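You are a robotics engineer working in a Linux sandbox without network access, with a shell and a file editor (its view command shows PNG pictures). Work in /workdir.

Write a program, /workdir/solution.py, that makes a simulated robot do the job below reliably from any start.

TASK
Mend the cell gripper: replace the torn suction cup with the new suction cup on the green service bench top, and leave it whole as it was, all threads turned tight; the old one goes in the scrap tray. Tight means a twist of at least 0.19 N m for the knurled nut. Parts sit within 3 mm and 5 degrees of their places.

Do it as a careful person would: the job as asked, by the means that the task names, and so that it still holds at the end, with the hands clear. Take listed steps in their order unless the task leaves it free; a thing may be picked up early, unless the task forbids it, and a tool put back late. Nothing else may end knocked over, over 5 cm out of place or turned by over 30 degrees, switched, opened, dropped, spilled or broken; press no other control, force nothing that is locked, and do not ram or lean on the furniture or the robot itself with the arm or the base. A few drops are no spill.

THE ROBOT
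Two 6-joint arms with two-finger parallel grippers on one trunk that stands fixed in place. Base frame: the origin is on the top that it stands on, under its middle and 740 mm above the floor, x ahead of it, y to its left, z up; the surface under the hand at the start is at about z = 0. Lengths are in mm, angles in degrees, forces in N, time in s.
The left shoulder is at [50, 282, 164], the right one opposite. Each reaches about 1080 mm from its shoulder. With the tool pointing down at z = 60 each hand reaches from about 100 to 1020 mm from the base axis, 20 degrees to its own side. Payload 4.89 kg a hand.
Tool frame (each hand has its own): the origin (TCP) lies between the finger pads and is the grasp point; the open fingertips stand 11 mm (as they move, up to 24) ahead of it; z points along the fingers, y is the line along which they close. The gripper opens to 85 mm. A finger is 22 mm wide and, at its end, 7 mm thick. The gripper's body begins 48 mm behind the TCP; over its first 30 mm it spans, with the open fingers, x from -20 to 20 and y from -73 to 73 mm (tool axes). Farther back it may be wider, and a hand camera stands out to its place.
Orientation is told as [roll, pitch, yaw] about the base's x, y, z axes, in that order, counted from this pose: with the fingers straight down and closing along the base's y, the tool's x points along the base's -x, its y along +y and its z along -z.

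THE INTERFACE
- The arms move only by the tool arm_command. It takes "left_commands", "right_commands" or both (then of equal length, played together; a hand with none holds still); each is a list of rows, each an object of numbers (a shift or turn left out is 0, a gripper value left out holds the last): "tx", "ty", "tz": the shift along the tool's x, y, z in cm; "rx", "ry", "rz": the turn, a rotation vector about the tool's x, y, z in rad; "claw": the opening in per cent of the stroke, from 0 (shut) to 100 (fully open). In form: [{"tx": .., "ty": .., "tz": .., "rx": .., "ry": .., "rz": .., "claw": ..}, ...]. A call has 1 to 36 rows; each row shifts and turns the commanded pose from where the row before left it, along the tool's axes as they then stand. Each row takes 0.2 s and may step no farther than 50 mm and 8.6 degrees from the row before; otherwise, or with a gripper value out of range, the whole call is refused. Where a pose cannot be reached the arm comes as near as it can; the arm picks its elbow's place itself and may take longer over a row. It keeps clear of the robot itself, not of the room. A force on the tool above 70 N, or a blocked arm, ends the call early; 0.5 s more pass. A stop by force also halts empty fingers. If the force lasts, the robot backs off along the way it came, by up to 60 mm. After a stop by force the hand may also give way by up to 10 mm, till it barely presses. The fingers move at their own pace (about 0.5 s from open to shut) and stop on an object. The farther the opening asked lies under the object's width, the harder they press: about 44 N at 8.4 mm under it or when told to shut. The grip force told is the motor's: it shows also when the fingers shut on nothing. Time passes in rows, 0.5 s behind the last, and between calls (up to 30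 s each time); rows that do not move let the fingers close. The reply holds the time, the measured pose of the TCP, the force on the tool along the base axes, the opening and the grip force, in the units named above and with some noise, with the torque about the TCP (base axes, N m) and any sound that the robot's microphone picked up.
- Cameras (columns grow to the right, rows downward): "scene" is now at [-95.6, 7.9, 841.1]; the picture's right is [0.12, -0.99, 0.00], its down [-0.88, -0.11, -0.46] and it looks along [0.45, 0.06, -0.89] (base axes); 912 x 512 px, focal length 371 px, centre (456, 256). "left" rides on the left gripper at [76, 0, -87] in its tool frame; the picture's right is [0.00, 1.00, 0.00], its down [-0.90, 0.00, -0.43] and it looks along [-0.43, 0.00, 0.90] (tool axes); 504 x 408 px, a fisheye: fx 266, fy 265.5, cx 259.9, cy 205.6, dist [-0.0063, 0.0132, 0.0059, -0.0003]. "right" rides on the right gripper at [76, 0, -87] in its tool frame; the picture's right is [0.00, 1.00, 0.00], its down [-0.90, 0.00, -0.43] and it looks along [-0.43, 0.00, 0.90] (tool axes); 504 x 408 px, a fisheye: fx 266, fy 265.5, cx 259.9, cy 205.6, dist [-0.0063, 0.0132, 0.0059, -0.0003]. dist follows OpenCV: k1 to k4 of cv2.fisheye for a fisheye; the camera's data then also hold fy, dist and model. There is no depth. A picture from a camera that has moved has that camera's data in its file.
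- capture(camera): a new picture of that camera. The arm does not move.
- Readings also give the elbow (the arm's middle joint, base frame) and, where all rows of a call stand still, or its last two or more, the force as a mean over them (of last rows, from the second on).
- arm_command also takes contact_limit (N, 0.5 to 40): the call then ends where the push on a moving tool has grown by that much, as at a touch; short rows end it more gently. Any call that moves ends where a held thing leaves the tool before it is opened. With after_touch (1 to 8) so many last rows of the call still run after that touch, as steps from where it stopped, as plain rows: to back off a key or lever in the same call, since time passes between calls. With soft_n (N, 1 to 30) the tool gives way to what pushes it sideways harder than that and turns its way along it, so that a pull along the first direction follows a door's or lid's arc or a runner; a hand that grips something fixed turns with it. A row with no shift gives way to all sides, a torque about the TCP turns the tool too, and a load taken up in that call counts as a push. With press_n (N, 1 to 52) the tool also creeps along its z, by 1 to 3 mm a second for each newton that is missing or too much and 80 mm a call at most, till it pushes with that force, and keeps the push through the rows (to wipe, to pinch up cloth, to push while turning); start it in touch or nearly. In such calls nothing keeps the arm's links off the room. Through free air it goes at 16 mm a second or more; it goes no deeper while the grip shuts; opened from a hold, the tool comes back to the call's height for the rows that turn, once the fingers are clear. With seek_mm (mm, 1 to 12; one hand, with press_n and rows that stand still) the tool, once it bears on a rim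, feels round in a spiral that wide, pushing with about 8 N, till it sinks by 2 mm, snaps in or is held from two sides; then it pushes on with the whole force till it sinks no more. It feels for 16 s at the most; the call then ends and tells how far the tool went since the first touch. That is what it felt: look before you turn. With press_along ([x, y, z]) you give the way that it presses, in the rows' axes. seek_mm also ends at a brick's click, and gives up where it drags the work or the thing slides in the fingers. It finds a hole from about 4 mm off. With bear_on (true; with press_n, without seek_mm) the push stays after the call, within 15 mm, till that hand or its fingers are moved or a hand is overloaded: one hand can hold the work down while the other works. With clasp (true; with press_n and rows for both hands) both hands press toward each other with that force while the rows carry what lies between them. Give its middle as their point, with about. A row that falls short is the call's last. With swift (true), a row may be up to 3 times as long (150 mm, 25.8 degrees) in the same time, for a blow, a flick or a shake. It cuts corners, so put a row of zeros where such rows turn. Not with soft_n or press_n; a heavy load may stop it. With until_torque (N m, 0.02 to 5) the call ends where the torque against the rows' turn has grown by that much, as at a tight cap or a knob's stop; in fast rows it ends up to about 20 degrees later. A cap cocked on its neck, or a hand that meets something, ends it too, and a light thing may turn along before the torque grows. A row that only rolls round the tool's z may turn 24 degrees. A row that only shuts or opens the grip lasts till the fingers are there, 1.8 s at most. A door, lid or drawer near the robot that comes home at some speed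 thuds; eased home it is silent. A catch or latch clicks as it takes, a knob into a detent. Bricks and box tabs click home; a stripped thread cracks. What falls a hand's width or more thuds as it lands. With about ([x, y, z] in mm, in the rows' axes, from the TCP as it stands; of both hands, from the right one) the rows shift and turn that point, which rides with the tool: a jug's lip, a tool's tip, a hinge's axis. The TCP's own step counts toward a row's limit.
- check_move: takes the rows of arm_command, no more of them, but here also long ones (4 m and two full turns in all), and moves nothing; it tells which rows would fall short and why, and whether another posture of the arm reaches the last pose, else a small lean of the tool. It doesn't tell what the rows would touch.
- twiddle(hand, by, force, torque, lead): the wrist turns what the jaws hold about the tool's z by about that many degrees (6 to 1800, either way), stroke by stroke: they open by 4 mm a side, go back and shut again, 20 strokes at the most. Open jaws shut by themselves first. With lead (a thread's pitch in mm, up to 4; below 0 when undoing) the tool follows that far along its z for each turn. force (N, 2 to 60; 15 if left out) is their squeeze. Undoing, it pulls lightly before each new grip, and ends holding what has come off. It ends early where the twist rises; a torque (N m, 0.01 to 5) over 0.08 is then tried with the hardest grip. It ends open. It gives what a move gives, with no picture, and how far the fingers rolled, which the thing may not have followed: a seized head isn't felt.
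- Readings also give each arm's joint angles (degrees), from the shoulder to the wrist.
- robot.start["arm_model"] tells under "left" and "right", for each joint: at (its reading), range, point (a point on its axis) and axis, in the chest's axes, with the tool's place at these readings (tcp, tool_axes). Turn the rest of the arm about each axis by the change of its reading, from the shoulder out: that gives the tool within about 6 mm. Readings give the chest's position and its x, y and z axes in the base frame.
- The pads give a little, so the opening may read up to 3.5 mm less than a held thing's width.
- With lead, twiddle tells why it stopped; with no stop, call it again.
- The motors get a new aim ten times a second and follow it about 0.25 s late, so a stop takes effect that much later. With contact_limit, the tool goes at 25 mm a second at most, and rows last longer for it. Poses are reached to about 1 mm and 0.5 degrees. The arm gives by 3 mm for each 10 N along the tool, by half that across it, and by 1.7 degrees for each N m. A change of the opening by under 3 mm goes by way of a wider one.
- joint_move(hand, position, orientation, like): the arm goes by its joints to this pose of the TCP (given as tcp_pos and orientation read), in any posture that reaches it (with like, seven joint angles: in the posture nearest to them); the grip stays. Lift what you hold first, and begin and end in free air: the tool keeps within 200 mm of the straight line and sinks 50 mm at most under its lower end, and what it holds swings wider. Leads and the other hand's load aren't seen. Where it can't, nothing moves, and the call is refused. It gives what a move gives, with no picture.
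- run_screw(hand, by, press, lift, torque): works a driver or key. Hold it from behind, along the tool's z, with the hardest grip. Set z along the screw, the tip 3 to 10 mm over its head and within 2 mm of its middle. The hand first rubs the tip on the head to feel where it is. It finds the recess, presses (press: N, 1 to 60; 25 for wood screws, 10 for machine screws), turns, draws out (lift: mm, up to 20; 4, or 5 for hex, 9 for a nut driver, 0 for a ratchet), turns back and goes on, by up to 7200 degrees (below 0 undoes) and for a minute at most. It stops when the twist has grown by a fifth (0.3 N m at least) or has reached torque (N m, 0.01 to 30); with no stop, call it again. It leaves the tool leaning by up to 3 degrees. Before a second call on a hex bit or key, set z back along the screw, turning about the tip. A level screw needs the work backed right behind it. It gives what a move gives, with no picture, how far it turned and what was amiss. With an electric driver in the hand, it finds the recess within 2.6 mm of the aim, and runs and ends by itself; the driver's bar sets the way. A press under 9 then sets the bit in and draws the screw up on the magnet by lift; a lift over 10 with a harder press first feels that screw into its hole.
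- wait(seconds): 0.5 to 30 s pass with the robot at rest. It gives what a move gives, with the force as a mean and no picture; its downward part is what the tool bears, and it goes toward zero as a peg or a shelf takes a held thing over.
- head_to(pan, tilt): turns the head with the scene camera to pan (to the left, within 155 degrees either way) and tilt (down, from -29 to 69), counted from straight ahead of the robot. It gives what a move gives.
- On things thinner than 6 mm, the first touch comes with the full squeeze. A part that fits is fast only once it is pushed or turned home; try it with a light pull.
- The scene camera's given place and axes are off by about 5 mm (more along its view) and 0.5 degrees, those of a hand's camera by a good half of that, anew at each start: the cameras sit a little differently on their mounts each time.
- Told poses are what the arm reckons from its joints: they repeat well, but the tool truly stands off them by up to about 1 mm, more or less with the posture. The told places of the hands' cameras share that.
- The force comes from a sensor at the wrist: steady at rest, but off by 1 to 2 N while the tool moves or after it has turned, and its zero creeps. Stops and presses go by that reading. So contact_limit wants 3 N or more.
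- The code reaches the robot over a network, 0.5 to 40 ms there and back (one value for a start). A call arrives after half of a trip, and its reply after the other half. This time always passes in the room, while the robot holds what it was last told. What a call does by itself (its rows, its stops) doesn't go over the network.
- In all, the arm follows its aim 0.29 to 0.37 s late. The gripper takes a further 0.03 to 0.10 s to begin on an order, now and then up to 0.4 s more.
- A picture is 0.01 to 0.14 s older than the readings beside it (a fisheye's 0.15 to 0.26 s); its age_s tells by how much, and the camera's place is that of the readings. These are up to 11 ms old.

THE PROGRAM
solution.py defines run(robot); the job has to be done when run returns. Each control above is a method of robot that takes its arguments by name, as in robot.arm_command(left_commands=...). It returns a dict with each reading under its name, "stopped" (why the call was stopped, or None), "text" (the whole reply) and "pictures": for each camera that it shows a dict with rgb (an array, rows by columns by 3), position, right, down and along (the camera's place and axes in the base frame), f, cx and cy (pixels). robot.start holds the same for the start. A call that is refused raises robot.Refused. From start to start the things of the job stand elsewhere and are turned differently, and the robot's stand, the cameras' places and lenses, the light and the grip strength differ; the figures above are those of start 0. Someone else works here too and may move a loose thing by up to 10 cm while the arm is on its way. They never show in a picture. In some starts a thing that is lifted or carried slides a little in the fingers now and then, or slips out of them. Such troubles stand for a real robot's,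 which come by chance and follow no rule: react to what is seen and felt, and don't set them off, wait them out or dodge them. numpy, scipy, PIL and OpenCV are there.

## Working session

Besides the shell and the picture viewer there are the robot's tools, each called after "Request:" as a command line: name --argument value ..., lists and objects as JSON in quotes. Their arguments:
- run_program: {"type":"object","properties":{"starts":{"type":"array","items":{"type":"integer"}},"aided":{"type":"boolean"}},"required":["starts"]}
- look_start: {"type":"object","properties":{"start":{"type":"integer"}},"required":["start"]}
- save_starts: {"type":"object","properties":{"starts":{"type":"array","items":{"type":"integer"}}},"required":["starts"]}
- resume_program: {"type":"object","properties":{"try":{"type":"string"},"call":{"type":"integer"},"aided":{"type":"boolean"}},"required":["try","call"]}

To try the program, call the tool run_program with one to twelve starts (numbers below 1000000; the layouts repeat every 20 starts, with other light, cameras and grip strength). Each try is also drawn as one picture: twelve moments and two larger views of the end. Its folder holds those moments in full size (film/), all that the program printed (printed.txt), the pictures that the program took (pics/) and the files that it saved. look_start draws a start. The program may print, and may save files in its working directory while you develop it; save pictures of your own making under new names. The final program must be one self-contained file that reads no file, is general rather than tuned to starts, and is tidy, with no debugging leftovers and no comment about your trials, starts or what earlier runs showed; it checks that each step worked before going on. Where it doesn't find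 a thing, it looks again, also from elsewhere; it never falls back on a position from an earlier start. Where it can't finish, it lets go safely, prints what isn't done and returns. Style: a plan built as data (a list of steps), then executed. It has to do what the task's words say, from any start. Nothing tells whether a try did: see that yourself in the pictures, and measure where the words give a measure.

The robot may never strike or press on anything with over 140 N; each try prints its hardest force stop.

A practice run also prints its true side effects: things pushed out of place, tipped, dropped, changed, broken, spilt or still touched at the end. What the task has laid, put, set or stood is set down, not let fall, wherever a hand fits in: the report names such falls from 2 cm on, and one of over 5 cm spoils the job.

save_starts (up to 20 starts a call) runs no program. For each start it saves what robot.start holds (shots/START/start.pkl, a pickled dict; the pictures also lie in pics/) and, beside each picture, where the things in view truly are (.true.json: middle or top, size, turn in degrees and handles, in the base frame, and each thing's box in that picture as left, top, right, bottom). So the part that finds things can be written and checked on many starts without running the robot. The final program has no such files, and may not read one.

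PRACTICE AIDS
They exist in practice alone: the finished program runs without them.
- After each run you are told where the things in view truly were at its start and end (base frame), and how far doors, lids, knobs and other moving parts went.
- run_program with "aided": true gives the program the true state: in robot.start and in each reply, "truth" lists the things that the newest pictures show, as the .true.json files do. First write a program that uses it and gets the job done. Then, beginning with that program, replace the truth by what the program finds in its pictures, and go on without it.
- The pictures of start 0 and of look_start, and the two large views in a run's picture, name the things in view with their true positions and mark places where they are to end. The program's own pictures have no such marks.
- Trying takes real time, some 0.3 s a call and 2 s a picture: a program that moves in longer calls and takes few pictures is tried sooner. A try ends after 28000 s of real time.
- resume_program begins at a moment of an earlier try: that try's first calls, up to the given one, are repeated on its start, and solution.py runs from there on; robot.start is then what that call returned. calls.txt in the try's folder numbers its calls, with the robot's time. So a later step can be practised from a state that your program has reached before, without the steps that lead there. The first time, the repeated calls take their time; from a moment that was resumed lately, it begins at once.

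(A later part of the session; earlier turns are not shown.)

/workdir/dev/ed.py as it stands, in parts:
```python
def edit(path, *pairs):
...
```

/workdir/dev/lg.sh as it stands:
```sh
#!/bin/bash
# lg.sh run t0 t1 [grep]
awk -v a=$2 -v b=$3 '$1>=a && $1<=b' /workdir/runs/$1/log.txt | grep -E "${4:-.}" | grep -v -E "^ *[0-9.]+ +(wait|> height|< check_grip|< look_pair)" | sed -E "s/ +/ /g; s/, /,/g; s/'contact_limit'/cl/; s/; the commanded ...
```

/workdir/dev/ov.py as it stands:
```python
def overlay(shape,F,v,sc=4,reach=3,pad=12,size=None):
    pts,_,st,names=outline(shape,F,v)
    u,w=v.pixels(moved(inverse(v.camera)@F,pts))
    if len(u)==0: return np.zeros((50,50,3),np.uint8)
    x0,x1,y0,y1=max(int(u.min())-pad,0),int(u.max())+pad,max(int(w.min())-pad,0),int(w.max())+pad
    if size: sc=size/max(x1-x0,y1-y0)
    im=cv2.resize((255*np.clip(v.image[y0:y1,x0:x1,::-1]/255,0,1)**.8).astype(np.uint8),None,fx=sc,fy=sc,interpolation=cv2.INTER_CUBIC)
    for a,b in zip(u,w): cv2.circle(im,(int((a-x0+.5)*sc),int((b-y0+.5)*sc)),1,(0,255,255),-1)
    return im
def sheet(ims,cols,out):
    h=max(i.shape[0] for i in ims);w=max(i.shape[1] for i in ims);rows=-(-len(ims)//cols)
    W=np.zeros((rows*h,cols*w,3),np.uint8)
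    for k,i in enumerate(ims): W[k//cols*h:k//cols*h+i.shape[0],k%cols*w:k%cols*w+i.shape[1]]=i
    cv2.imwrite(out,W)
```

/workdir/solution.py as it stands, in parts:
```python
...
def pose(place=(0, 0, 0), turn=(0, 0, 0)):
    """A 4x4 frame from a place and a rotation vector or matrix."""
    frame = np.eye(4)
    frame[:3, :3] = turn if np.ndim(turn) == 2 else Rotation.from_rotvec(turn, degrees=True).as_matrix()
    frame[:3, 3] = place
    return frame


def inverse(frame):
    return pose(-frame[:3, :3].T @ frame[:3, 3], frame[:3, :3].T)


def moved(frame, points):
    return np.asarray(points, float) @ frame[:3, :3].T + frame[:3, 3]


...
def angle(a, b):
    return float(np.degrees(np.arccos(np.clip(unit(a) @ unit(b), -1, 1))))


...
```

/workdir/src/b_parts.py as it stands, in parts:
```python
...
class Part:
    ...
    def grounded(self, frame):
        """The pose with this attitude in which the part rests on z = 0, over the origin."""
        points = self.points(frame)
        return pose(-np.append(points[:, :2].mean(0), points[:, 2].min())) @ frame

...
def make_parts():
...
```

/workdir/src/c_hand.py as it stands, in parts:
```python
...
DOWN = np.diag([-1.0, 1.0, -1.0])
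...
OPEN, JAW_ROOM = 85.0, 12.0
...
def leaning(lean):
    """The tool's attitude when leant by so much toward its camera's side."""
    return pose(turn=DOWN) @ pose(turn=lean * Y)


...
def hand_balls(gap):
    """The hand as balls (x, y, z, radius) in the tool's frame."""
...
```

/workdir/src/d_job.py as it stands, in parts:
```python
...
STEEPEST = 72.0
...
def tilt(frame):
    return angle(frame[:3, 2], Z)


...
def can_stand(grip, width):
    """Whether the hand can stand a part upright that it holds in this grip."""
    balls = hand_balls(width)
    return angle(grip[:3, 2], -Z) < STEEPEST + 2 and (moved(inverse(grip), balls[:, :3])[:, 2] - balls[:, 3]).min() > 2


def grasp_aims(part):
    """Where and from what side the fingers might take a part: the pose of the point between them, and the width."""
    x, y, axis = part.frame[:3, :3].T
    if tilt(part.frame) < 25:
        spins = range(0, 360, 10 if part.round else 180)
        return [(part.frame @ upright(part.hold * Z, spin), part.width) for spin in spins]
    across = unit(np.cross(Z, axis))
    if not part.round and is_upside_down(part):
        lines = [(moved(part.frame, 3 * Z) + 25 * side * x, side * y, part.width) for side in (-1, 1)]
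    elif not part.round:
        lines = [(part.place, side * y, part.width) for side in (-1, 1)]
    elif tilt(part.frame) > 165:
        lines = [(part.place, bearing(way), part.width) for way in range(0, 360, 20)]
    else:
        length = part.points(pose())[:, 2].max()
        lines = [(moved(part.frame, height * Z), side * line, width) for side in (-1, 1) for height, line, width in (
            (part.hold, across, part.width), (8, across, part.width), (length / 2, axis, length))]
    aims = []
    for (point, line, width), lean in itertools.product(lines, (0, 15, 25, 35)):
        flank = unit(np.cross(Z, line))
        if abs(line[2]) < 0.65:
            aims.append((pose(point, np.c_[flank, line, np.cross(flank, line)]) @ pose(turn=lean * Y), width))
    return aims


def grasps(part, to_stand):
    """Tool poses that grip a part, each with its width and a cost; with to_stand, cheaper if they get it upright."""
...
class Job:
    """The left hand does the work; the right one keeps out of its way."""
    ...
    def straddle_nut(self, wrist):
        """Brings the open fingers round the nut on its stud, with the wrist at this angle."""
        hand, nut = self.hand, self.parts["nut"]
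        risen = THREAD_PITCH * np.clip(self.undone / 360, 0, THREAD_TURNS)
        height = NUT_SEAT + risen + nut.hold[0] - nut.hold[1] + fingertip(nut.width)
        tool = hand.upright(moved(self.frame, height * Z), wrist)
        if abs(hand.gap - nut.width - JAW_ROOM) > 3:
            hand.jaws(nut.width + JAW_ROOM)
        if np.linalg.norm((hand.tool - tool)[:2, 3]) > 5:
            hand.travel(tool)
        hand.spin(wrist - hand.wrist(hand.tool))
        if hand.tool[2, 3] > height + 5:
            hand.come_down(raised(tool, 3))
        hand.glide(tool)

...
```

```bash
cd /workdir; cat src/a_vision.py; cat dev/mk.sh dev/rs.sh; ls dev; cat dev/hook.py; cat dev/inj.py
```

```text
"""Mends the cell gripper: swaps its torn suction cup for the new one and turns the nut tight again."""

import itertools
from dataclasses import dataclass

import cv2
import numpy as np
from scipy import ndimage
from scipy.optimize import least_squares
from scipy.spatial.transform import Rotation

# ---------------------------------------------------------------- geometry (mm, degrees)

X, Y, Z = np.eye(3)


def pose(place=(0, 0, 0), turn=(0, 0, 0)):
    """A 4x4 frame from a place and a rotation vector or matrix."""
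    frame = np.eye(4)
    frame[:3, :3] = turn if np.ndim(turn) == 2 else Rotation.from_rotvec(turn, degrees=True).as_matrix()
    frame[:3, 3] = place
    return frame


def inverse(frame):
    return pose(-frame[:3, :3].T @ frame[:3, 3], frame[:3, :3].T)


def moved(frame, points):
    return np.asarray(points, float) @ frame[:3, :3].T + frame[:3, 3]


def raised(frame, height):
    return pose(height * Z) @ frame


def unit(vectors):
    return vectors / (np.linalg.norm(vectors, axis=-1, keepdims=True) + 1e-12)


def angle(a, b):
    return float(np.degrees(np.arccos(np.clip(unit(a) @ unit(b), -1, 1))))


def heading(vector):
    return float(np.degrees(np.arctan2(vector[1], vector[0])))


def bearing(degrees):
    return np.array([np.cos(np.radians(degrees)), np.sin(np.radians(degrees)), 0.0])


class Box:
    """A coloured box in its part's frame."""

    def __init__(self, colour, xs, ys, zs):
        self.colour = colour
        self.low, self.high = np.array([xs, ys, zs], float).T

    def hit(self, eye, rays):
        """How far each ray runs before it meets the solid."""
        rays = np.where(np.abs(rays) < 1e-9, 1e-9, rays)
        a, b = (self.low - eye) / rays, (self.high - eye) / rays
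        enter, leave = np.minimum(a, b).max(-1), np.maximum(a, b).min(-1)
        return np.where((enter < leave) & (enter > 0), enter, np.inf)

    def distance(self, points):
        beyond = np.maximum(self.low - points, points - self.high)
        return np.linalg.norm(np.maximum(beyond, 0), axis=-1) + np.minimum(beyond.max(-1), 0)

    def edges(self, eye):
        """Points on the solid's edges, and the way the edges run there."""
        points, tangents = [], []
        for axis in range(3):
            i, j = (axis + 1) % 3, (axis + 2) % 3
            count = int(np.clip((self.high - self.low)[axis] / 2.5, 1, 24))
            along = np.linspace(self.low[axis], self.high[axis], count + 2)[1:-1]
            for a in (self.low, self.high):
                for b in (self.low, self.high):
                    line = np.empty((count, 3))
                    line[:, axis], line[:, i], line[:, j] = along, a[i], b[j]
                    points.append(line)
                    tangents.append(np.tile(np.eye(3)[axis], (count, 1)))
        return np.vstack(points), np.vstack(tangents)


class Rod:
    """A coloured cylinder along its part's z."""

    def __init__(self, colour, radius, zs, x=0.0):
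        self.colour, self.radius, self.zs, self.centre = colour, radius, np.array(zs, float), x * X

    def hit(self, eye, rays):
        eye = eye - self.centre
        rays = np.where(np.abs(rays) < 1e-9, 1e-9, rays)
        a, b = (rays[:, :2] ** 2).sum(1), rays[:, :2] @ eye[:2]
        root = np.sqrt(np.maximum(b * b - a * (eye[:2] @ eye[:2] - self.radius ** 2), 0))
        caps = (self.zs[:, None] - eye[2]) / rays[:, 2]
        enter, leave = np.maximum((-b - root) / a, caps.min(0)), np.minimum((-b + root) / a, caps.max(0))
        return np.where((enter < leave) & (enter > 0), enter, np.inf)

    def distance(self, points):
        side = np.linalg.norm((points - self.centre)[..., :2], axis=-1) - self.radius
        end = np.maximum(self.zs[0] - points[..., 2], points[..., 2] - self.zs[1])
        return np.hypot(np.maximum(side, 0), np.maximum(end, 0)) + np.minimum(np.maximum(side, end), 0)

    def edges(self, eye):
        spokes = np.array([bearing(a) for a in range(5, 360, 10)])
        points = [self.centre + self.radius * spokes + z * Z for z in self.zs]
        tangents = [np.cross(Z, spokes)] * 2
        toward = eye - self.centre
        reach = np.linalg.norm(toward[:2])
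        if reach > 2 * self.radius:
            heights = np.linspace(*self.zs, int(np.ptp(self.zs) / 2.5) + 2)[1:-1, None]
            for side in (-1, 1):
                spoke = bearing(heading(toward) + side * np.degrees(np.arccos(self.radius / reach)))
                points.append(self.centre + self.radius * spoke + heights * Z)
                tangents.append(np.tile(Z, (len(heights), 1)))
        return np.vstack(points), np.vstack(tangents)


# ---------------------------------------------------------------- pictures

GAMMA = 1.75
BENCH_COLOUR = np.array([125, 165, 140], np.float32)
HUES = {  # hue from, hue to, least saturation
    "red": (-18, 11, 0.42), "orange": (12, 30, 0.58), "brown": (11, 33, 0.42),
    "brass": (29, 85, 0.42), "green": (115, 170, 0.13), "blue": (200, 245, 0.42),
}


def likeness(colours, name):
    """How well white-balanced colours match a named one, from 0 to 1."""
    r, g, b = np.moveaxis(colours, -1, 0)
    top = np.maximum(np.maximum(r, g), b)
    saturation = (top - np.minimum(np.minimum(r, g), b)) / (top + 8)

    def over(value, limit, width):
        return np.clip((value - limit) / width + 0.5, 0, 1)

    if name == "steel":
        return over(0.14, saturation, 0.1) * over(0.1, (2 * g - r - b) / (2 * top + 8), 0.1) * over(top, 70, 30)
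    first, last, least = HUES[name]
    hue = (np.degrees(np.arctan2(3 ** 0.5 * (g - b), 2 * r - g - b)) + 60) % 360 - 60
    return over(hue, first, 6) * over(last, hue, 6) * over(saturation, least, least / 2) * over(top, 20, 12)


class View:
    """A picture, balanced on the bench's green, with the camera's pose."""

    def __init__(self, picture, mount=np.eye(4), tool=None, screens=()):
        image = picture["rgb"].astype(np.float32)
        r, g, b = np.moveaxis(image, -1, 0)
        bench = (g > 50) & (2 * g > 1.12 * (r + b)) & (g > 0.9 * b) & (g > r) & (g < 1.7 * b)
        self.image = image * BENCH_COLOUR / np.median(image[bench], axis=0) if bench.mean() > 0.02 else image
        self.picture, self.tool, self.screens = picture, tool, screens
        self.middle = np.array([picture["cx"], picture["cy"]])
        self.focal = np.array([picture["f"], picture.get("fy", picture["f"])])
        axes = np.array([picture["right"], picture["down"], picture["along"]], float).T
        self.told = pose(picture["position"], Rotation.from_matrix(axes).as_matrix())
        self.camera = self.told @ mount

    def spread(self, theta):
        """How many focal lengths from the picture's centre a ray at this angle lands."""
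        if "dist" not in self.picture:
            return np.tan(np.minimum(theta, 1.5))
        return theta * (1 + sum(k * theta ** (2 * n + 2) for n, k in enumerate(self.picture["dist"])))

    def pixels(self, rays):
        """Columns and rows of points given in the camera's frame."""
        off_axis = np.hypot(rays[..., 0], rays[..., 1])[..., None] + 1e-9
        spread = self.spread(np.arctan2(off_axis, rays[..., 2:]))
        return np.moveaxis(self.middle + self.focal * spread * rays[..., :2] / off_axis, -1, 0)

    def ray(self, pixel):
        offset = (pixel - self.middle) / self.focal
        thetas = np.linspace(0, 1.4, 200)
        theta = np.interp(np.linalg.norm(offset), self.spread(thetas), thetas)
        return self.camera[:3, :3] @ np.append(unit(offset) * np.sin(theta), np.cos(theta))

    def blobs(self, colour):
        """The ray to each patch of a colour, and the solid angle that the patch fills."""
        mask = likeness(cv2.GaussianBlur(self.image, (0, 0), 0.7), colour) > 0.5
        mask = cv2.morphologyEx(mask.astype(np.uint8), cv2.MORPH_OPEN, np.ones((3, 3), np.uint8))
        _, _, stats, centres = cv2.connectedComponentsWithStats(mask)
        return [(self.ray(centre), area / self.focal.prod())
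                for centre, area in zip(centres[1:], stats[1:, cv2.CC_STAT_AREA]) if area >= 20]

    def sample(self, rays):
        columns, rows = self.pixels(rays)
        return np.stack([ndimage.map_coordinates(self.image[..., k], [rows, columns], order=1)
                         for k in range(3)], axis=-1)

    def colours(self, points):
        return self.sample(moved(inverse(self.camera), points))

    def sees(self, points):
        """Which points lie inside the picture and behind none of the screens, the (frame, solids) known to be there."""
        rays = moved(inverse(self.camera), points)
        columns, rows = self.pixels(rays)
        height, width = self.image.shape[:2]
        seen = (columns > 6) & (columns < width - 7) & (rows > 6) & (rows < height - 7) & (unit(rays)[..., 2] > 0.5)
        for frame, solids in self.screens:
            eye = moved(inverse(frame), self.camera[:3, 3])
            rays = moved(inverse(frame), points) - eye
            for solid in solids:
                seen &= solid.hit(eye, rays) > 1
        return seen


def first_hit(shape, eye, rays):
    """The colour and distance of the nearest solid along each ray."""
    depths = np.array([solid.hit(eye, rays) for solid in shape])
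    names = np.array([solid.colour for solid in shape])[depths.argmin(0)]
    return np.where(np.isfinite(depths.min(0)), names, "air"), depths.min(0)


def outline(shape, frame, view):
    """Visible points on the colour borders of a shape, with tangents, outward steps of one pixel and colours."""
    eye = moved(inverse(frame), view.camera[:3, 3])
    solids = [solid for solid in shape if solid.colour != "plain"]
    edges = [solid.edges(eye) for solid in solids]
    points, tangents = (np.vstack(column) for column in zip(*edges))
    names = np.repeat([solid.colour for solid in solids], [len(edge[0]) for edge in edges])
    rays = points - eye
    steps = unit(np.cross(tangents, rays)) * np.linalg.norm(rays, axis=1, keepdims=True) / view.picture["f"]
    (ahead, depth_ahead), (behind, depth_behind) = (first_hit(shape, eye, rays + s * steps) for s in (0.3, -0.3))
    steps[ahead == names] *= -1
    keep = ((ahead == names) != (behind == names)) & (np.minimum(depth_ahead, depth_behind) > 0.97)
    keep &= first_hit(shape, eye, rays - 2.0 * steps)[0] == names
    keep &= first_hit(shape, eye, rays + 2.0 * steps)[0] != names
    keep &= view.sees(moved(frame, points + 2 * steps)) & view.sees(moved(frame, points - 2 * steps))
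    return points[keep], tangents[keep], steps[keep], names[keep]


def match(shape, frame, view, reach):
    """Looks up to reach pixels across the outline for the real border.

    Gives the matched model points, the planes through the camera that their borders lie in,
    and the number of points looked at.
    """
    points, tangents, steps, names = outline(shape, frame, view)
    into_camera = inverse(view.camera) @ frame
    offsets = np.arange(-reach - 3, reach + 3.1, 0.5)
    strips = view.sample(moved(into_camera, points[:, None] + offsets[:, None] * steps[:, None]))
    inside = np.zeros(strips.shape[:2])
    for name in set(names):
        inside[names == name] = likeness(strips[names == name], name)
    drop = ndimage.correlate1d(inside, np.array([1, 1, 1, 1, 1, 0, -1, -1, -1, -1, -1]) / 5, axis=1)[:, 6:-6]
    best = (drop * (1 - 0.3 * (offsets[6:-6] / reach) ** 2)).argmax(1)
    rows = np.arange(len(points))
    found = drop[rows, best] > 0.45
    shift = offsets[best + 6]
    window = np.linspace(-2.5, 2.5, 11)
    for _ in range(2):
        across = points[:, None] + (shift[:, None] + window)[..., None] * steps[:, None]
        strips = view.sample(moved(into_camera, across)) ** GAMMA
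        inner, outer = strips[:, :2].mean(1), strips[:, -2:].mean(1)
        contrast = inner - outer
        share = np.einsum("nkc,nc->nk", strips - outer[:, None], contrast) / ((contrast ** 2).sum(1)[:, None] + 1e-6)
        shift = shift + (np.clip(share, -0.2, 1.2).mean(1) - 0.5) * 5.5
    borders = moved(into_camera, points + shift[:, None] * steps)
    planes = unit(np.cross(tangents @ into_camera[:3, :3].T, borders))
    planes *= np.sign((planes * (steps @ into_camera[:3, :3].T)).sum(1))[:, None]
    return points[found], planes[found], len(points)


def misses(matches, frame, views, cameras):
    """By how many pixels each matched model point misses its border."""
    return np.concatenate([(unit(moved(inverse(camera) @ frame, points)) * planes).sum(1) * view.picture["f"]
                           for (points, planes, _), view, camera in zip(matches, views, cameras)])


def fit(shape, guess, views, slack, axes=np.eye(3), reaches=(8, 4, 2, 2), within=1.0, mount_slack=None):
    """Fits a shape's outline to the views.

    slack holds how far the guess may be off along and about the three axes. With mount_slack the
    camera's seat on the hand is fitted too. Gives the pose, and the share of the outline that
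    agrees to within so many pixels.
    """
    slack = np.concatenate([slack, mount_slack or np.zeros(6)])
    free = slack > 0
    pivot = pose(guess[:3, 3], axes)
    seats = [view.camera for view in views]

    def state(values):
        change = np.zeros(12)
        change[free] = values * slack[free]
        seat = pose(change[6:9], change[9:])
        return pivot @ pose(change[:3], change[3:6]) @ inverse(pivot) @ guess, [camera @ seat for camera in seats]

    def residuals(values):
        frame, cameras = state(values)
        miss = misses(matches, frame, views, cameras)
        return np.concatenate([np.sign(miss) * scale * np.sqrt(np.log1p((miss / scale) ** 2)), values])

    values, frame = np.zeros(free.sum()), guess
    for reach in reaches:
        matches = [match(shape, frame, view, reach) for view in views]
        scale = reach / 4
        values = least_squares(residuals, values, max_nfev=12).x
        frame, cameras = state(values)
        for view, camera in zip(views, cameras):
            view.camera = camera
    agree = (np.abs(misses(matches, frame, views, cameras)) < within).sum()
    return frame, agree / sum(max(count, 12 * min(len(views), 2)) for _, _, count in matches)
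#!/bin/bash
# mk.sh final | mk.sh [extra dev files]
cd /workdir; cat src/[a-e]_*.py > solution.py
if [ "$1" != final ]; then cat dev/hook.py "$@" >> solution.py; fi
python3 -m py_compile solution.py && wc -l solution.py
#!/bin/bash
# rs.sh run call [extra]  : build for resume_program
cd /workdir; python3 -c "
import base64,zlib
print('RESUME = ($2, %r)' % base64.b64encode(zlib.compress(open('runs/$1/job$2.pkl','rb').read())))" > /tmp/resume.py; shift; shift; dev/mk.sh /tmp/resume.py "$@"
base.py
crop.py
drops.py
e1.py
e10.py
e11.py
e12.py
e13.py
e2.py
e3.py
e4.py
e5.py
e6.py
e7.py
e8.py
e9.py
ed.py
hook.py
inj.py
lg.sh
lib.py
mk.sh
models.py
ov.py
rep.py
rs.sh
sheet.py
t1.py
t2.py
t_dims.py
t_fix.py
t_hand.py
tw.py


# ======================= DEV HOOK (not part of the final program)
import pickle, functools, traceback, time as _time
np.set_printoptions(suppress=True, precision=1, linewidth=250)
_L = open('log.txt', 'w'); _S = dict(n=0, job=None, depth=0, t=0, truth=None)
def log(*a): print('%6.1f' % _S['t'], ' ' * _S['depth'], *a, file=_L, flush=True)
def _fmt(x):
    if isinstance(x, Part): return x.name
    if isinstance(x, np.ndarray) and x.shape == (4, 4): return '<%s tilt %.1f yaw %.1f>' % (x[:3, 3], tilt(x), heading(x[:3, 0]))
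    if isinstance(x, (tuple, list)): return '(' + ','.join(map(_fmt, x)) + ')' if len(x) < 7 and not any(isinstance(y, (Box, Rod, View, dict)) for y in x) else '[%d]' % len(x)
    if isinstance(x, (float, np.floating)): return '%.3g' % x
    return str(x)[:30] if not isinstance(x, (Job, View)) and np.size(x) < 4 else '.'
def _wrap(f):
    @functools.wraps(f)
    def g(*a, **k):
        log('>', f.__name__, *map(_fmt, a)); _S['depth'] += 1
        try: r = f(*a, **k)
        except Exception as e: log('!!', f.__name__, repr(e)); raise
        finally: _S['depth'] -= 1
        if r is not None: log('<', f.__name__, _fmt(r))
        if f.__name__ in ('pick', 'check_grip'): log('  GRIP', _fmt(_S['job'].grip))
        return r
    return g
for _n in 'look_pair spot locate pick check_grip carry lower height_over release stand_aside swing_down tip_over tightening_stroke'.split():
    if hasattr(Job, _n): setattr(Job, _n, _wrap(getattr(Job, _n)))
def _saving(f, n):
    @functools.wraps(f)
    def g(j, *a):
        rs = j.robot; j.robot = j.hand.robot = j.idle_hand.robot = None
        import copy, io
        class P(pickle.Pickler):
            def reducer_override(s, o):
                return (eval, ('__import__("builtins")._G[%r]' % o.__name__,)) if isinstance(o, type) and o in (Job, Hand, Part, Box, Rod, View, Bench) else NotImplemented
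        if n > 3: j.survey = []
        if n > 3: P(open('job%d.pkl' % _S['calls'], 'wb')).dump((n, j))
        j.robot = j.hand.robot = j.idle_hand.robot = rs; log('SAVED', _S['calls'], f.__name__, *a)
        return f(j, *a)
    return g
import builtins; builtins._G = globals(); _S['calls'] = 0
PLAN = [(t, _saving(_wrap(f), n), *a) for n, (t, f, *a) in enumerate(PLAN)]
_fit = fit
def fit(shape, guess, views, slack, *a, **k):
    r = _fit(shape, guess, views, slack, *a, **k); log('fit', len(views), _fmt(slack), _fmt(r)); return r
_init = Job.__init__
def _i(s, r):
    _S['job'] = s
    if 'RESUME' not in globals(): return _init(s, r)
    import base64, zlib
    n, j = pickle.loads(zlib.decompress(base64.b64decode(RESUME[1]))); s.__dict__ = j.__dict__; _S['calls'] = RESUME[0]; del PLAN[:n]
    s.robot = s.hand.robot = s.idle_hand.robot = r
    for name, new in make_parts().items():
        for k, v in new.__dict__.items():
            if k not in ('seat', 'frame', 'seated'): setattr(s.parts[name], k, v)
Job.__init__ = _i
class _Count:
    def __init__(s, r): s.r = r; s.start = r.start
    def __getattr__(s, name): _S['calls'] += 1; return getattr(s.r, name)
class _Robot:
    def __init__(s, r): s.r = r; s.start = r.start; s.Refused = r.Refused
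    def __getattr__(s, name):
        def call(**k):
            if 'inject' in globals(): inject(_Count(s.r), name, k)
            _S['calls'] += 1
            l = getattr(s.r, name)(**k); _S['t'] = l.get('time', _S['t']); j = _S['job']
            if name == 'capture':
                h = j.hand if k['camera'] != 'right' else j.idle_hand; p = dict(l['pictures'][k['camera']]); _S['n'] += 1; _S['truth'] = l.get('truth')
                p.update(tcp=h.tool[:3, 3], rpy=h.reading('orientation'), gap=h.gap, truth=l.get('truth'), mount=h.mount, frame=j.frame, grip=j.grip)
                pickle.dump(p, open('v%03d.pkl' % _S['n'], 'wb'))
                T = [o for o in l.get('truth') or [] if 'centre' in o and o['name'][:4] in ('suct','torn','reta','knur','scra') and not (o['name'] == 'suction cup' and j.frame is not None and any(np.linalg.norm(moved(j.frame, (x, 0, 90)) - o['centre']) < 4 for x in j.sound_cups))]
                log('PIC v%03d' % _S['n'], '; '.join('%s %s t%s y%s' % (o['name'][:4], [int(c) for c in o['centre']], o['tilt'], o['yaw']) for o in T))
            else:
                sd = 'right' if 'right_commands' in k or k.get('hand') == 'right' else 'left'
                extra = [x for x in l['text'].split('\n') if not x.startswith(('time', 'left_', 'right_', 'chest', 'head', 'right joints', 'left joints', 'stops so'))]
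                log(' ', name[:4], sd[0], len(k.get(sd + '_commands', [])), {a: b for a, b in k.items() if 'comm' not in a} or '', *[l.get(sd + '_' + q) for q in ('tcp_pos', 'orientation', 'force', 'ft_torque', 'finger_gap', 'gripper_force')], extra or '')
            return l
        return call
_run = run
def run(robot):
    t = _time.process_time()
    try: _run(_Robot(robot))
    except Exception: log(traceback.format_exc()); print(traceback.format_exc()[-600:])
    log('END cpu', _time.process_time() - t)


# dev: forced drops
import os as _os, random as _random
_start = int(_os.getcwd().split('start')[-1]) if 'start' in _os.getcwd() else None
_I = dict(load=None, left=None, rng=None)
def inject(r, name, k):
    j = _S['job']
    if j is None: return
    if _I['rng'] is None:
        _I['rng'] = _random.Random(str(r.start['left_tcp_pos']) + str(r.start['pictures']['scene']['rgb'].sum())); _I['n'] = {}
    rng = _I['rng']; part = j.hand.load
    if part is not _I['load']:
        _I['load'] = part; _I['left'] = None
        if part is not None and _I['n'].get(part.name, 0) < 1 and rng.random() < DROP.get(part.name, 0): _I['left'] = rng.uniform(10, 330)
    rows = k.get('left_commands')
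    if _I['left'] is None or not rows or 'seek_mm' in k: return
    for i, row in enumerate(rows):
        _I['left'] -= 10 * np.linalg.norm([row.get(a, 0) for a in ('tx', 'ty', 'tz')])
        if _I['left'] < 0:
            if i: r.arm_command(**{**k, 'left_commands': rows[:i]})
            k['left_commands'] = rows[i:]
            l = r.arm_command(left_commands=[{'claw': (j.hand.gap + 9) / .85}, {'tz': 0.}, {'tz': 0.}]); r.arm_command(left_commands=[{'claw': 0}])
            log('!! DROP', part.name, l['left_tcp_pos']); _I['left'] = None; _I['n'][part.name] = _I['n'].get(part.name, 0) + 1
            k['left_commands'] = [{'tz': 0.}] if r.wait(seconds=.5)['left_finger_gap'] < 5 else rows[i:]
            return
DROP = {'nut': .6, 'plate': .5, 'torn cup': 1, 'new cup': 1}
```

```bash
cd /workdir/dev; cat ed.py; cat lib.py; cat > e14.py <<'EOF'
from ed import edit
edit('../src/c_hand.py', 'pose(turn=DOWN) @ pose(turn=lean * Y)', 'pose(turn=DOWN) @ pose(turn=-lean * Y)')
edit('../src/d_job.py', '@ pose(turn=lean * Y), width))', '@ pose(turn=-lean * Y), width))',
 'nut.hold[0] - nut.hold[1]', 'nut.hold - nut.past',
 '''    balls = hand_balls(width)
    return angle(grip[:3, 2], -Z) < STEEPEST + 2 and (moved(inverse(grip), balls[:, :3])[:, 2] - balls[:, 3]).min() > 2
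''', '''    balls, up = hand_balls(width), grip[:3, 2]
    lowest = (moved(inverse(grip), balls[:, :3])[:, 2] - balls[:, 3]).min()
    return lowest > 2 and angle(up, -Z) < (STEEPEST + 2 if up[0] > 0 else 40)
''')
EOF
python3 e14.py; cd ..; grep -n '\.hold\[\|\.patch\b\|part\.colour\|self\.come_down\|self\.close_on' src/*.py; dev/mk.sh final; python3 -m pyflakes solution.py 2>&1 | head
```

```text
def edit(path, *pairs):
    s = open('/workdir/' + path).read()
    for a, b in zip(pairs[::2], pairs[1::2]):
        if isinstance(a, tuple):
            i = s.index(a[0]); j = s.index(a[1], i) if a[1] else len(s); s = s[:i] + b + s[j:]
        else:
            assert s.count(a) == 1, (s.count(a), a)
            s = s.replace(a, b)
    open('/workdir/' + path, 'w').write(s)
import glob,pickle,time,json
for _f in sorted(glob.glob('/workdir/src/[a-e]_*.py')): exec(compile(open(_f).read(),_f,'exec'))
exec(open('/workdir/dev/ov.py').read())
np.set_printoptions(suppress=True,precision=2,linewidth=200)
def load(f,mount=None):
    p=pickle.load(open(f,'rb')); R=Rotation.from_euler('xyz',p['rpy'],degrees=True).as_matrix()@DOWN
    return View(p,p.get('mount',np.eye(4)) if mount is None else mount,pose(p['tcp'],R),finger_boxes(float(p['gap'])))
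class Fake:
    Refused=KeyError
    def __init__(s,k): s.start=pickle.load(open(f'/workdir/shots/{k%20}/start.pkl','rb'))
src/d_job.py:399:        height = NUT_SEAT + risen + nut.hold[0] - nut.hold[1] + fingertip(nut.width)
1304 solution.py
python3.13: No module named pyflakesTraceback (most recent call last):
  File "/workdir/dev/e14.py", line 2, in <module>
    edit('../src/c_hand.py', 'pose(turn=DOWN) @ pose(turn=lean * Y)', 'pose(turn=DOWN) @ pose(turn=-lean * Y)')
    ~~~~^^^^^^^^^^^^^^^^^^^^^^^^^^^^^^^^^^^^^^^^^^^^^^^^^^^^^^^^^^^^^^^^^^^^^^^^^^^^^^^^^^^^^^^^^^^^^^^^^^^^^^^
  File "/workdir/dev/ed.py", line 2, in edit
    s = open('/workdir/' + path).read()
        ~~~~^^^^^^^^^^^^^^^^^^^^
FileNotFoundError: [Errno 2] No such file or directory: '/workdir/../src/c_hand.py'
```

```bash
cd /workdir/dev; sed -i "s#'../src#'src#" e14.py; python3 e14.py; cd ..; grep -n '\.hold\[' src/*.py; cat > dev/t_grasp.py <<'EOF'
exec(open('/workdir/dev/lib.py').read())
P=make_parts()
def show(name, turn):
    p=P[name]; p.frame=p.grounded(pose(turn=turn))
    opts=grasps(p,True); ok=[]
    for tool,w,c in opts:
        b=hand_balls(w+JAW_ROOM)
        if (moved(tool,b[:,:3])[:,2]-b[:,3]).min()>1.5: ok.append((c,tool,w))
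    ok.sort(key=lambda e:e[0]); print(name,turn,len(opts),len(ok))
    for c,tool,w in ok[:4]:
        g=inverse(tool)@p.frame
        print('  cost %.1f w %.0f lean %.0f camz %.0f tcp %s up %s stand %s rolled tilt %.0f'%(c,w,angle(tool[:3,2],-Z),moved(tool,(76,0,-87))[2],tool[:3,3],g[:3,2],can_stand(g,w),tilt(leaning(-STEEPEST)@g)))
show('nut',180*X);show('nut',90*X);show('nut',93*X);show('nut',40*X);show('plate',180*X);show('plate',170*Y);show('new cup',90*X);show('new cup',96*X);show('new cup',50*X);show('new cup',0*X);show('new cup',180*X)
EOF
python3 dev/t_grasp.py
```

```text
nut [180.   0.   0.] 864 234
  cost 13.0 w 26 lean 15 camz 92 tcp [-0.    5.98 27.41] up [0.26 0.   0.97] stand False rolled tilt 93
  cost 13.0 w 26 lean 25 camz 73 tcp [-0.    9.76 26.03] up [0.42 0.   0.91] stand False rolled tilt 83
  cost 13.0 w 26 lean 15 camz 92 tcp [-2.04  5.62 27.41] up [ 0.26 -0.    0.97] stand False rolled tilt 93
  cost 13.0 w 26 lean 25 camz 73 tcp [-3.34  9.17 26.03] up [ 0.42 -0.    0.91] stand False rolled tilt 83
nut [90.  0.  0.] 288 282
  cost 3.5 w 26 lean 25 camz 78 tcp [ -0.   -12.22  30.8 ] up [ 0.91  0.   -0.42] stand True rolled tilt 7
  cost 3.5 w 26 lean 35 camz 56 tcp [ -0.   -15.15  28.51] up [ 0.82  0.   -0.57] stand True rolled tilt 17
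  cost 4.5 w 26 lean 25 camz 79 tcp [ -0.   -13.07  32.61] up [ 0.91  0.   -0.42] stand True rolled tilt 7
  cost 4.5 w 26 lean 35 camz 58 tcp [ -0.   -16.29  30.15] up [ 0.82  0.   -0.57] stand True rolled tilt 17
nut [93.  0.  0.] 288 282
  cost 3.5 w 26 lean 25 camz 78 tcp [ -0.   -12.22  30.99] up [ 0.93  0.   -0.37] stand True rolled tilt 4
  cost 3.5 w 26 lean 35 camz 56 tcp [ -0.   -15.15  28.7 ] up [ 0.85  0.   -0.53] stand True rolled tilt 14
  cost 4.5 w 26 lean 25 camz 80 tcp [ -0.   -13.07  32.81] up [ 0.93  0.   -0.37] stand True rolled tilt 4
  cost 4.5 w 26 lean 35 camz 58 tcp [ -0.   -16.29  30.34] up [ 0.85  0.   -0.53] stand True rolled tilt 14
nut [40.  0.  0.] 192 182
  cost 0.0 w 26 lean 35 camz 54 tcp [ -0.   -10.18  26.15] up [ 0.09  0.   -1.  ] stand True rolled tilt 67
  cost 1.0 w 26 lean 25 camz 76 tcp [-0.   -8.45 29.45] up [ 0.26  0.   -0.97] stand True rolled tilt 57
  cost 1.0 w 26 lean 35 camz 55 tcp [ -0.   -11.33  27.79] up [ 0.09  0.   -1.  ] stand True rolled tilt 67
  cost 1.0 w 26 lean 35 camz 54 tcp [ -0.   -10.05  26.25] up [ 0.09  0.   -1.  ] stand True rolled tilt 67
plate [180.   0.   0.] 96 96
  cost 10.0 w 32 lean 35 camz 58 tcp [-31.64  -0.62  30.31] up [0.57 0.   0.82] stand False rolled tilt 73
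  cost 10.0 w 32 lean 35 camz 58 tcp [37.43 -0.62 30.31] up [0.57 0.   0.82] stand False rolled tilt 73
  cost 11.0 w 32 lean 35 camz 60 tcp [-32.78  -0.62  31.95] up [0.57 0.   0.82] stand False rolled tilt 73
  cost 11.0 w 32 lean 35 camz 60 tcp [38.57 -0.62 31.95] up [0.57 0.   0.82] stand False rolled tilt 73
plate [  0. 170.   0.] 96 96
  cost 10.0 w 32 lean 25 camz 85 tcp [28.04  0.62 38.28] up [0.57 0.   0.82] stand False rolled tilt 73
  cost 10.0 w 32 lean 35 camz 65 tcp [30.54  0.62 36.83] up [0.71 0.   0.71] stand False rolled tilt 63
  cost 11.0 w 32 lean 25 camz 87 tcp [28.88  0.62 40.09] up [0.57 0.   0.82] stand False rolled tilt 73
  cost 11.0 w 32 lean 35 camz 66 tcp [31.69  0.62 38.47] up [0.71 0.   0.71] stand False rolled tilt 63
new cup [90.  0.  0.] 576 230
  cost 6.0 w 13 lean 25 camz 75 tcp [  0.   -26.93  28.62] up [ 0.91  0.   -0.42] stand True rolled tilt 7
  cost 6.0 w 13 lean 35 camz 54 tcp [  0.   -30.19  26.74] up [ 0.82  0.   -0.57] stand True rolled tilt 17
  cost 6.5 w 13 lean 25 camz 75 tcp [  0.   -23.37  28.08] up [ 0.91  0.   -0.42] stand True rolled tilt 7
  cost 6.5 w 13 lean 35 camz 55 tcp [  0.   -26.59  26.83] up [ 0.82  0.   -0.57] stand True rolled tilt 17
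new cup [96.  0.  0.] 576 182
  cost 7.0 w 13 lean 25 camz 75 tcp [  0.   -27.68  28.6 ] up [ 0.95  0.   -0.33] stand True rolled tilt 1
  cost 7.0 w 13 lean 35 camz 54 tcp [  0.   -31.24  26.54] up [ 0.87  0.   -0.48] stand True rolled tilt 11
  cost 7.5 w 13 lean 25 camz 75 tcp [  0.   -24.12  28.05] up [ 0.95  0.   -0.33] stand True rolled tilt 1
  cost 7.5 w 13 lean 35 camz 54 tcp [  0.   -27.64  26.63] up [ 0.87  0.   -0.48] stand True rolled tilt 11
new cup [50.  0.  0.] 576 264
  cost 0.0 w 13 lean 0 camz 129 tcp [  0.   -13.65  42.17] up [ 0.77  0.   -0.64] stand True rolled tilt 22
  cost 0.0 w 13 lean 15 camz 106 tcp [  0.   -16.12  41.85] up [ 0.57  0.   -0.82] stand True rolled tilt 37
  cost 0.0 w 13 lean 25 camz 88 tcp [  0.   -17.69  41.28] up [ 0.42  0.   -0.91] stand True rolled tilt 47
  cost 0.0 w 13 lean 35 camz 68 tcp [  0.   -19.14  40.44] up [ 0.26  0.   -0.97] stand True rolled tilt 57
new cup [0. 0. 0.] 864 864
  cost 0.0 w 13 lean 0 camz 140 tcp [ 0.    0.   53.28] up [ 0.  0. -1.] stand True rolled tilt 72
  cost 0.0 w 13 lean 0 camz 140 tcp [ 0.    0.   53.28] up [ 0.  0. -1.] stand True rolled tilt 72
  cost 0.0 w 13 lean 0 camz 140 tcp [ 0.    0.   53.28] up [ 0.  0. -1.] stand True rolled tilt 72
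  cost 0.0 w 13 lean 0 camz 140 tcp [ 0.    0.   53.28] up [ 0.  0. -1.] stand True rolled tilt 72
new cup [180.   0.   0.] 1728 432
  cost 16.0 w 13 lean 15 camz 93 tcp [ 0.    5.59 28.85] up [0.26 0.   0.97] stand False rolled tilt 93
  cost 16.0 w 13 lean 25 camz 74 tcp [ 0.    9.12 27.56] up [0.42 0.   0.91] stand False rolled tilt 83
  cost 16.0 w 13 lean 15 camz 93 tcp [-1.91  5.25 28.85] up [ 0.26 -0.    0.97] stand False rolled tilt 93
  cost 16.0 w 13 lean 25 camz 74 tcp [-3.12  8.57 27.56] up [ 0.42 -0.    0.91] stand False rolled tilt 83
```

```bash
cd /workdir; grep -n "to_edge" /tmp/src_015/*.py; python3 - <<'EOF'
import sys; sys.path.insert(0,'dev')
from ed import edit
edit('dev/hook.py', "    s.robot = s.hand.robot = s.idle_hand.robot = r\n", "    s.robot = s.hand.robot = s.idle_hand.robot = r\n    if not hasattr(s, 'standable'): s.standable = True; s.bench.to_edge = s.bench.to_edge - OLD_EDGE\n", "_init = Job.__init__", "OLD_EDGE = 25\n_init = Job.__init__")
EOF
ls runs | tail -30; grep SAVED runs/015_start101/log.txt; dev/lg.sh 015_start101 0 9999 '!!' | head -20
```

```text
/tmp/src_015/c_hand.py:193:        self.to_edge = ndimage.distance_transform_edt(top) * CELL
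/tmp/src_015/c_hand.py:206:        return np.minimum(np.hypot(on_grid(self.to_clutter, points), np.maximum(over, 0)), on_grid(self.to_edge, points))
/tmp/src_015/d_job.py:127:                if agreed > AGREED and afloat > -4.5 and on_grid(self.bench.to_edge, place[None]) > 0:
011_start16
011_start4
011_start7
012_start1
012_start10
012_start11
012_start12
012_start15
012_start17
012_start2
012_start4
012_start5
012_start6
012_start8
012_start9
013_start0
013_start14
013_start15
013_start18
013_start19
013_start3
014_start18
015_start100
015_start101
015_start102
015_start103
015_start104
015_start105
015_start106
015_start107
   0.0  SAVED 0 clear_idle_hand
   2.1  SAVED 1 find_cell_gripper
   5.0  SAVED 4 measure_cell_gripper
  26.5  SAVED 28 map_bench
  35.7  SAVED 37 unscrew nut
 129.3  SAVED 83 set_aside nut
 147.4  SAVED 94 set_aside plate
 165.3  SAVED 107 set_aside plate
 226.8  SAVED 162 scrap torn cup
 252.4  SAVED 185 scrap torn cup
 305.6  SAVED 233 seat new cup
 338.9  SAVED 258 seat new cup
 353.4  SAVED 274 seat new cup
 361.8  SAVED 282 seat new cup
 371.5  SAVED 290 seat new cup
 380.3  SAVED 298 seat new cup
 388.8  SAVED 306 seat new cup
 397.2  SAVED 314 seat new cup
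 405.6  SAVED 322 seat new cup
 415.7  SAVED 330 seat new cup
 424.1  SAVED 338 withdraw
 158.2 !! DROP plate [317.5,-29.4,150.4]
 165.3 !! pick Setback('the plate slipped out of the fingers')
 165.3 !! set_aside Setback('the plate slipped out of the fingers')
 247.1 !! DROP torn cup [316.6,-67.7,160.1]
 252.4 !! carry Setback('the torn cup slipped out of the fingers')
 252.4 !! scrap Setback('the torn cup slipped out of the fingers')
 332.7 !! DROP new cup [350.2,-20.5,190.0]
 338.9 !! carry Setback('the new cup slipped out of the fingers')
 338.9 !! seat Setback('the new cup slipped out of the fingers')
 353.4 !! pick Setback('there is no room for the hand')
 353.4 !! seat Setback('there is no room for the hand')
 361.8 !! pick Setback('there is no room for the hand')
 361.8 !! seat Setback('there is no room for the hand')
 371.5 !! pick Setback('there is no room for the hand')
 371.5 !! seat Setback('there is no room for the hand')
 380.3 !! pick Setback('there is no room for the hand')
 380.3 !! seat Setback('there is no room for the hand')
 388.8 !! pick Setback('there is no room for the hand')
 388.8 !! seat Setback('there is no room for the hand')
 397.2 !! pick Setback('there is no room for the hand')
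```

```bash
cd /workdir; dev/rs.sh 015_start101 258; sed -n 256,261p runs/015_start101/calls.txt | cut -c1-200
```

```text
1391 solution.py
256 337.1 s arm_command
257 338.1 s wait
258 338.9 s arm_command
259 340.4 s arm_command
260 341.5 s arm_command
261 342.3 s arm_command
```

Request:
resume_program --try "015_start101" --call 258 --aided true

```text
start 101: the program ran to its end; ended at 761 s after 328 calls; force stops 0; side effects: none; picture: runs/016_start101/film.png
truly, at the start (base frame, mm): suction cup middle [318.0, 9.0, 90.0], turned -90.0 degrees; suction cup middle [318.0, 30.0, 90.0], turned -90.0 degrees; suction cup middle [419.0, 74.0, 26.0], turned 137.0 degrees; suction cup middle [318.0, -87.0, 90.0], turned -90.0 degrees; retaining plate middle [318.0, -29.0, 98.0], turned -90.0 degrees; knurled nut middle [318.0, -29.0, 115.0], turned -90.0 degrees; torn suction cup middle [318.0, -67.0, 90.0], turned -90.0 degrees; grip scrap top [358.0, -178.0, 4.0], turned 106.0 degrees; scrap tray middle [358.0, -178.0, 18.0], turned 106.0 degrees
truly, at the end (base frame, mm): suction cup middle [318.0, 9.0, 90.0], turned -90.0 degrees; suction cup middle [318.0, 29.0, 90.0], turned -90.0 degrees; suction cup middle [318.0, -67.0, 90.0], turned 73.0 degrees; suction cup middle [318.0, -87.0, 90.0], turned -90.0 degrees; retaining plate middle [318.0, -29.0, 98.0], turned -90.0 degrees; knurled nut middle [318.0, -29.0, 115.0], turned -136.0 degrees; torn suction cup middle [358.0, -178.0, 30.0], turned -80.0 degrees; grip scrap top [358.0, -178.0, 4.0], turned 106.0 degrees; scrap tray middle [358.0, -178.0, 18.0], turned 106.0 degrees
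The cell gripper is mended.
```

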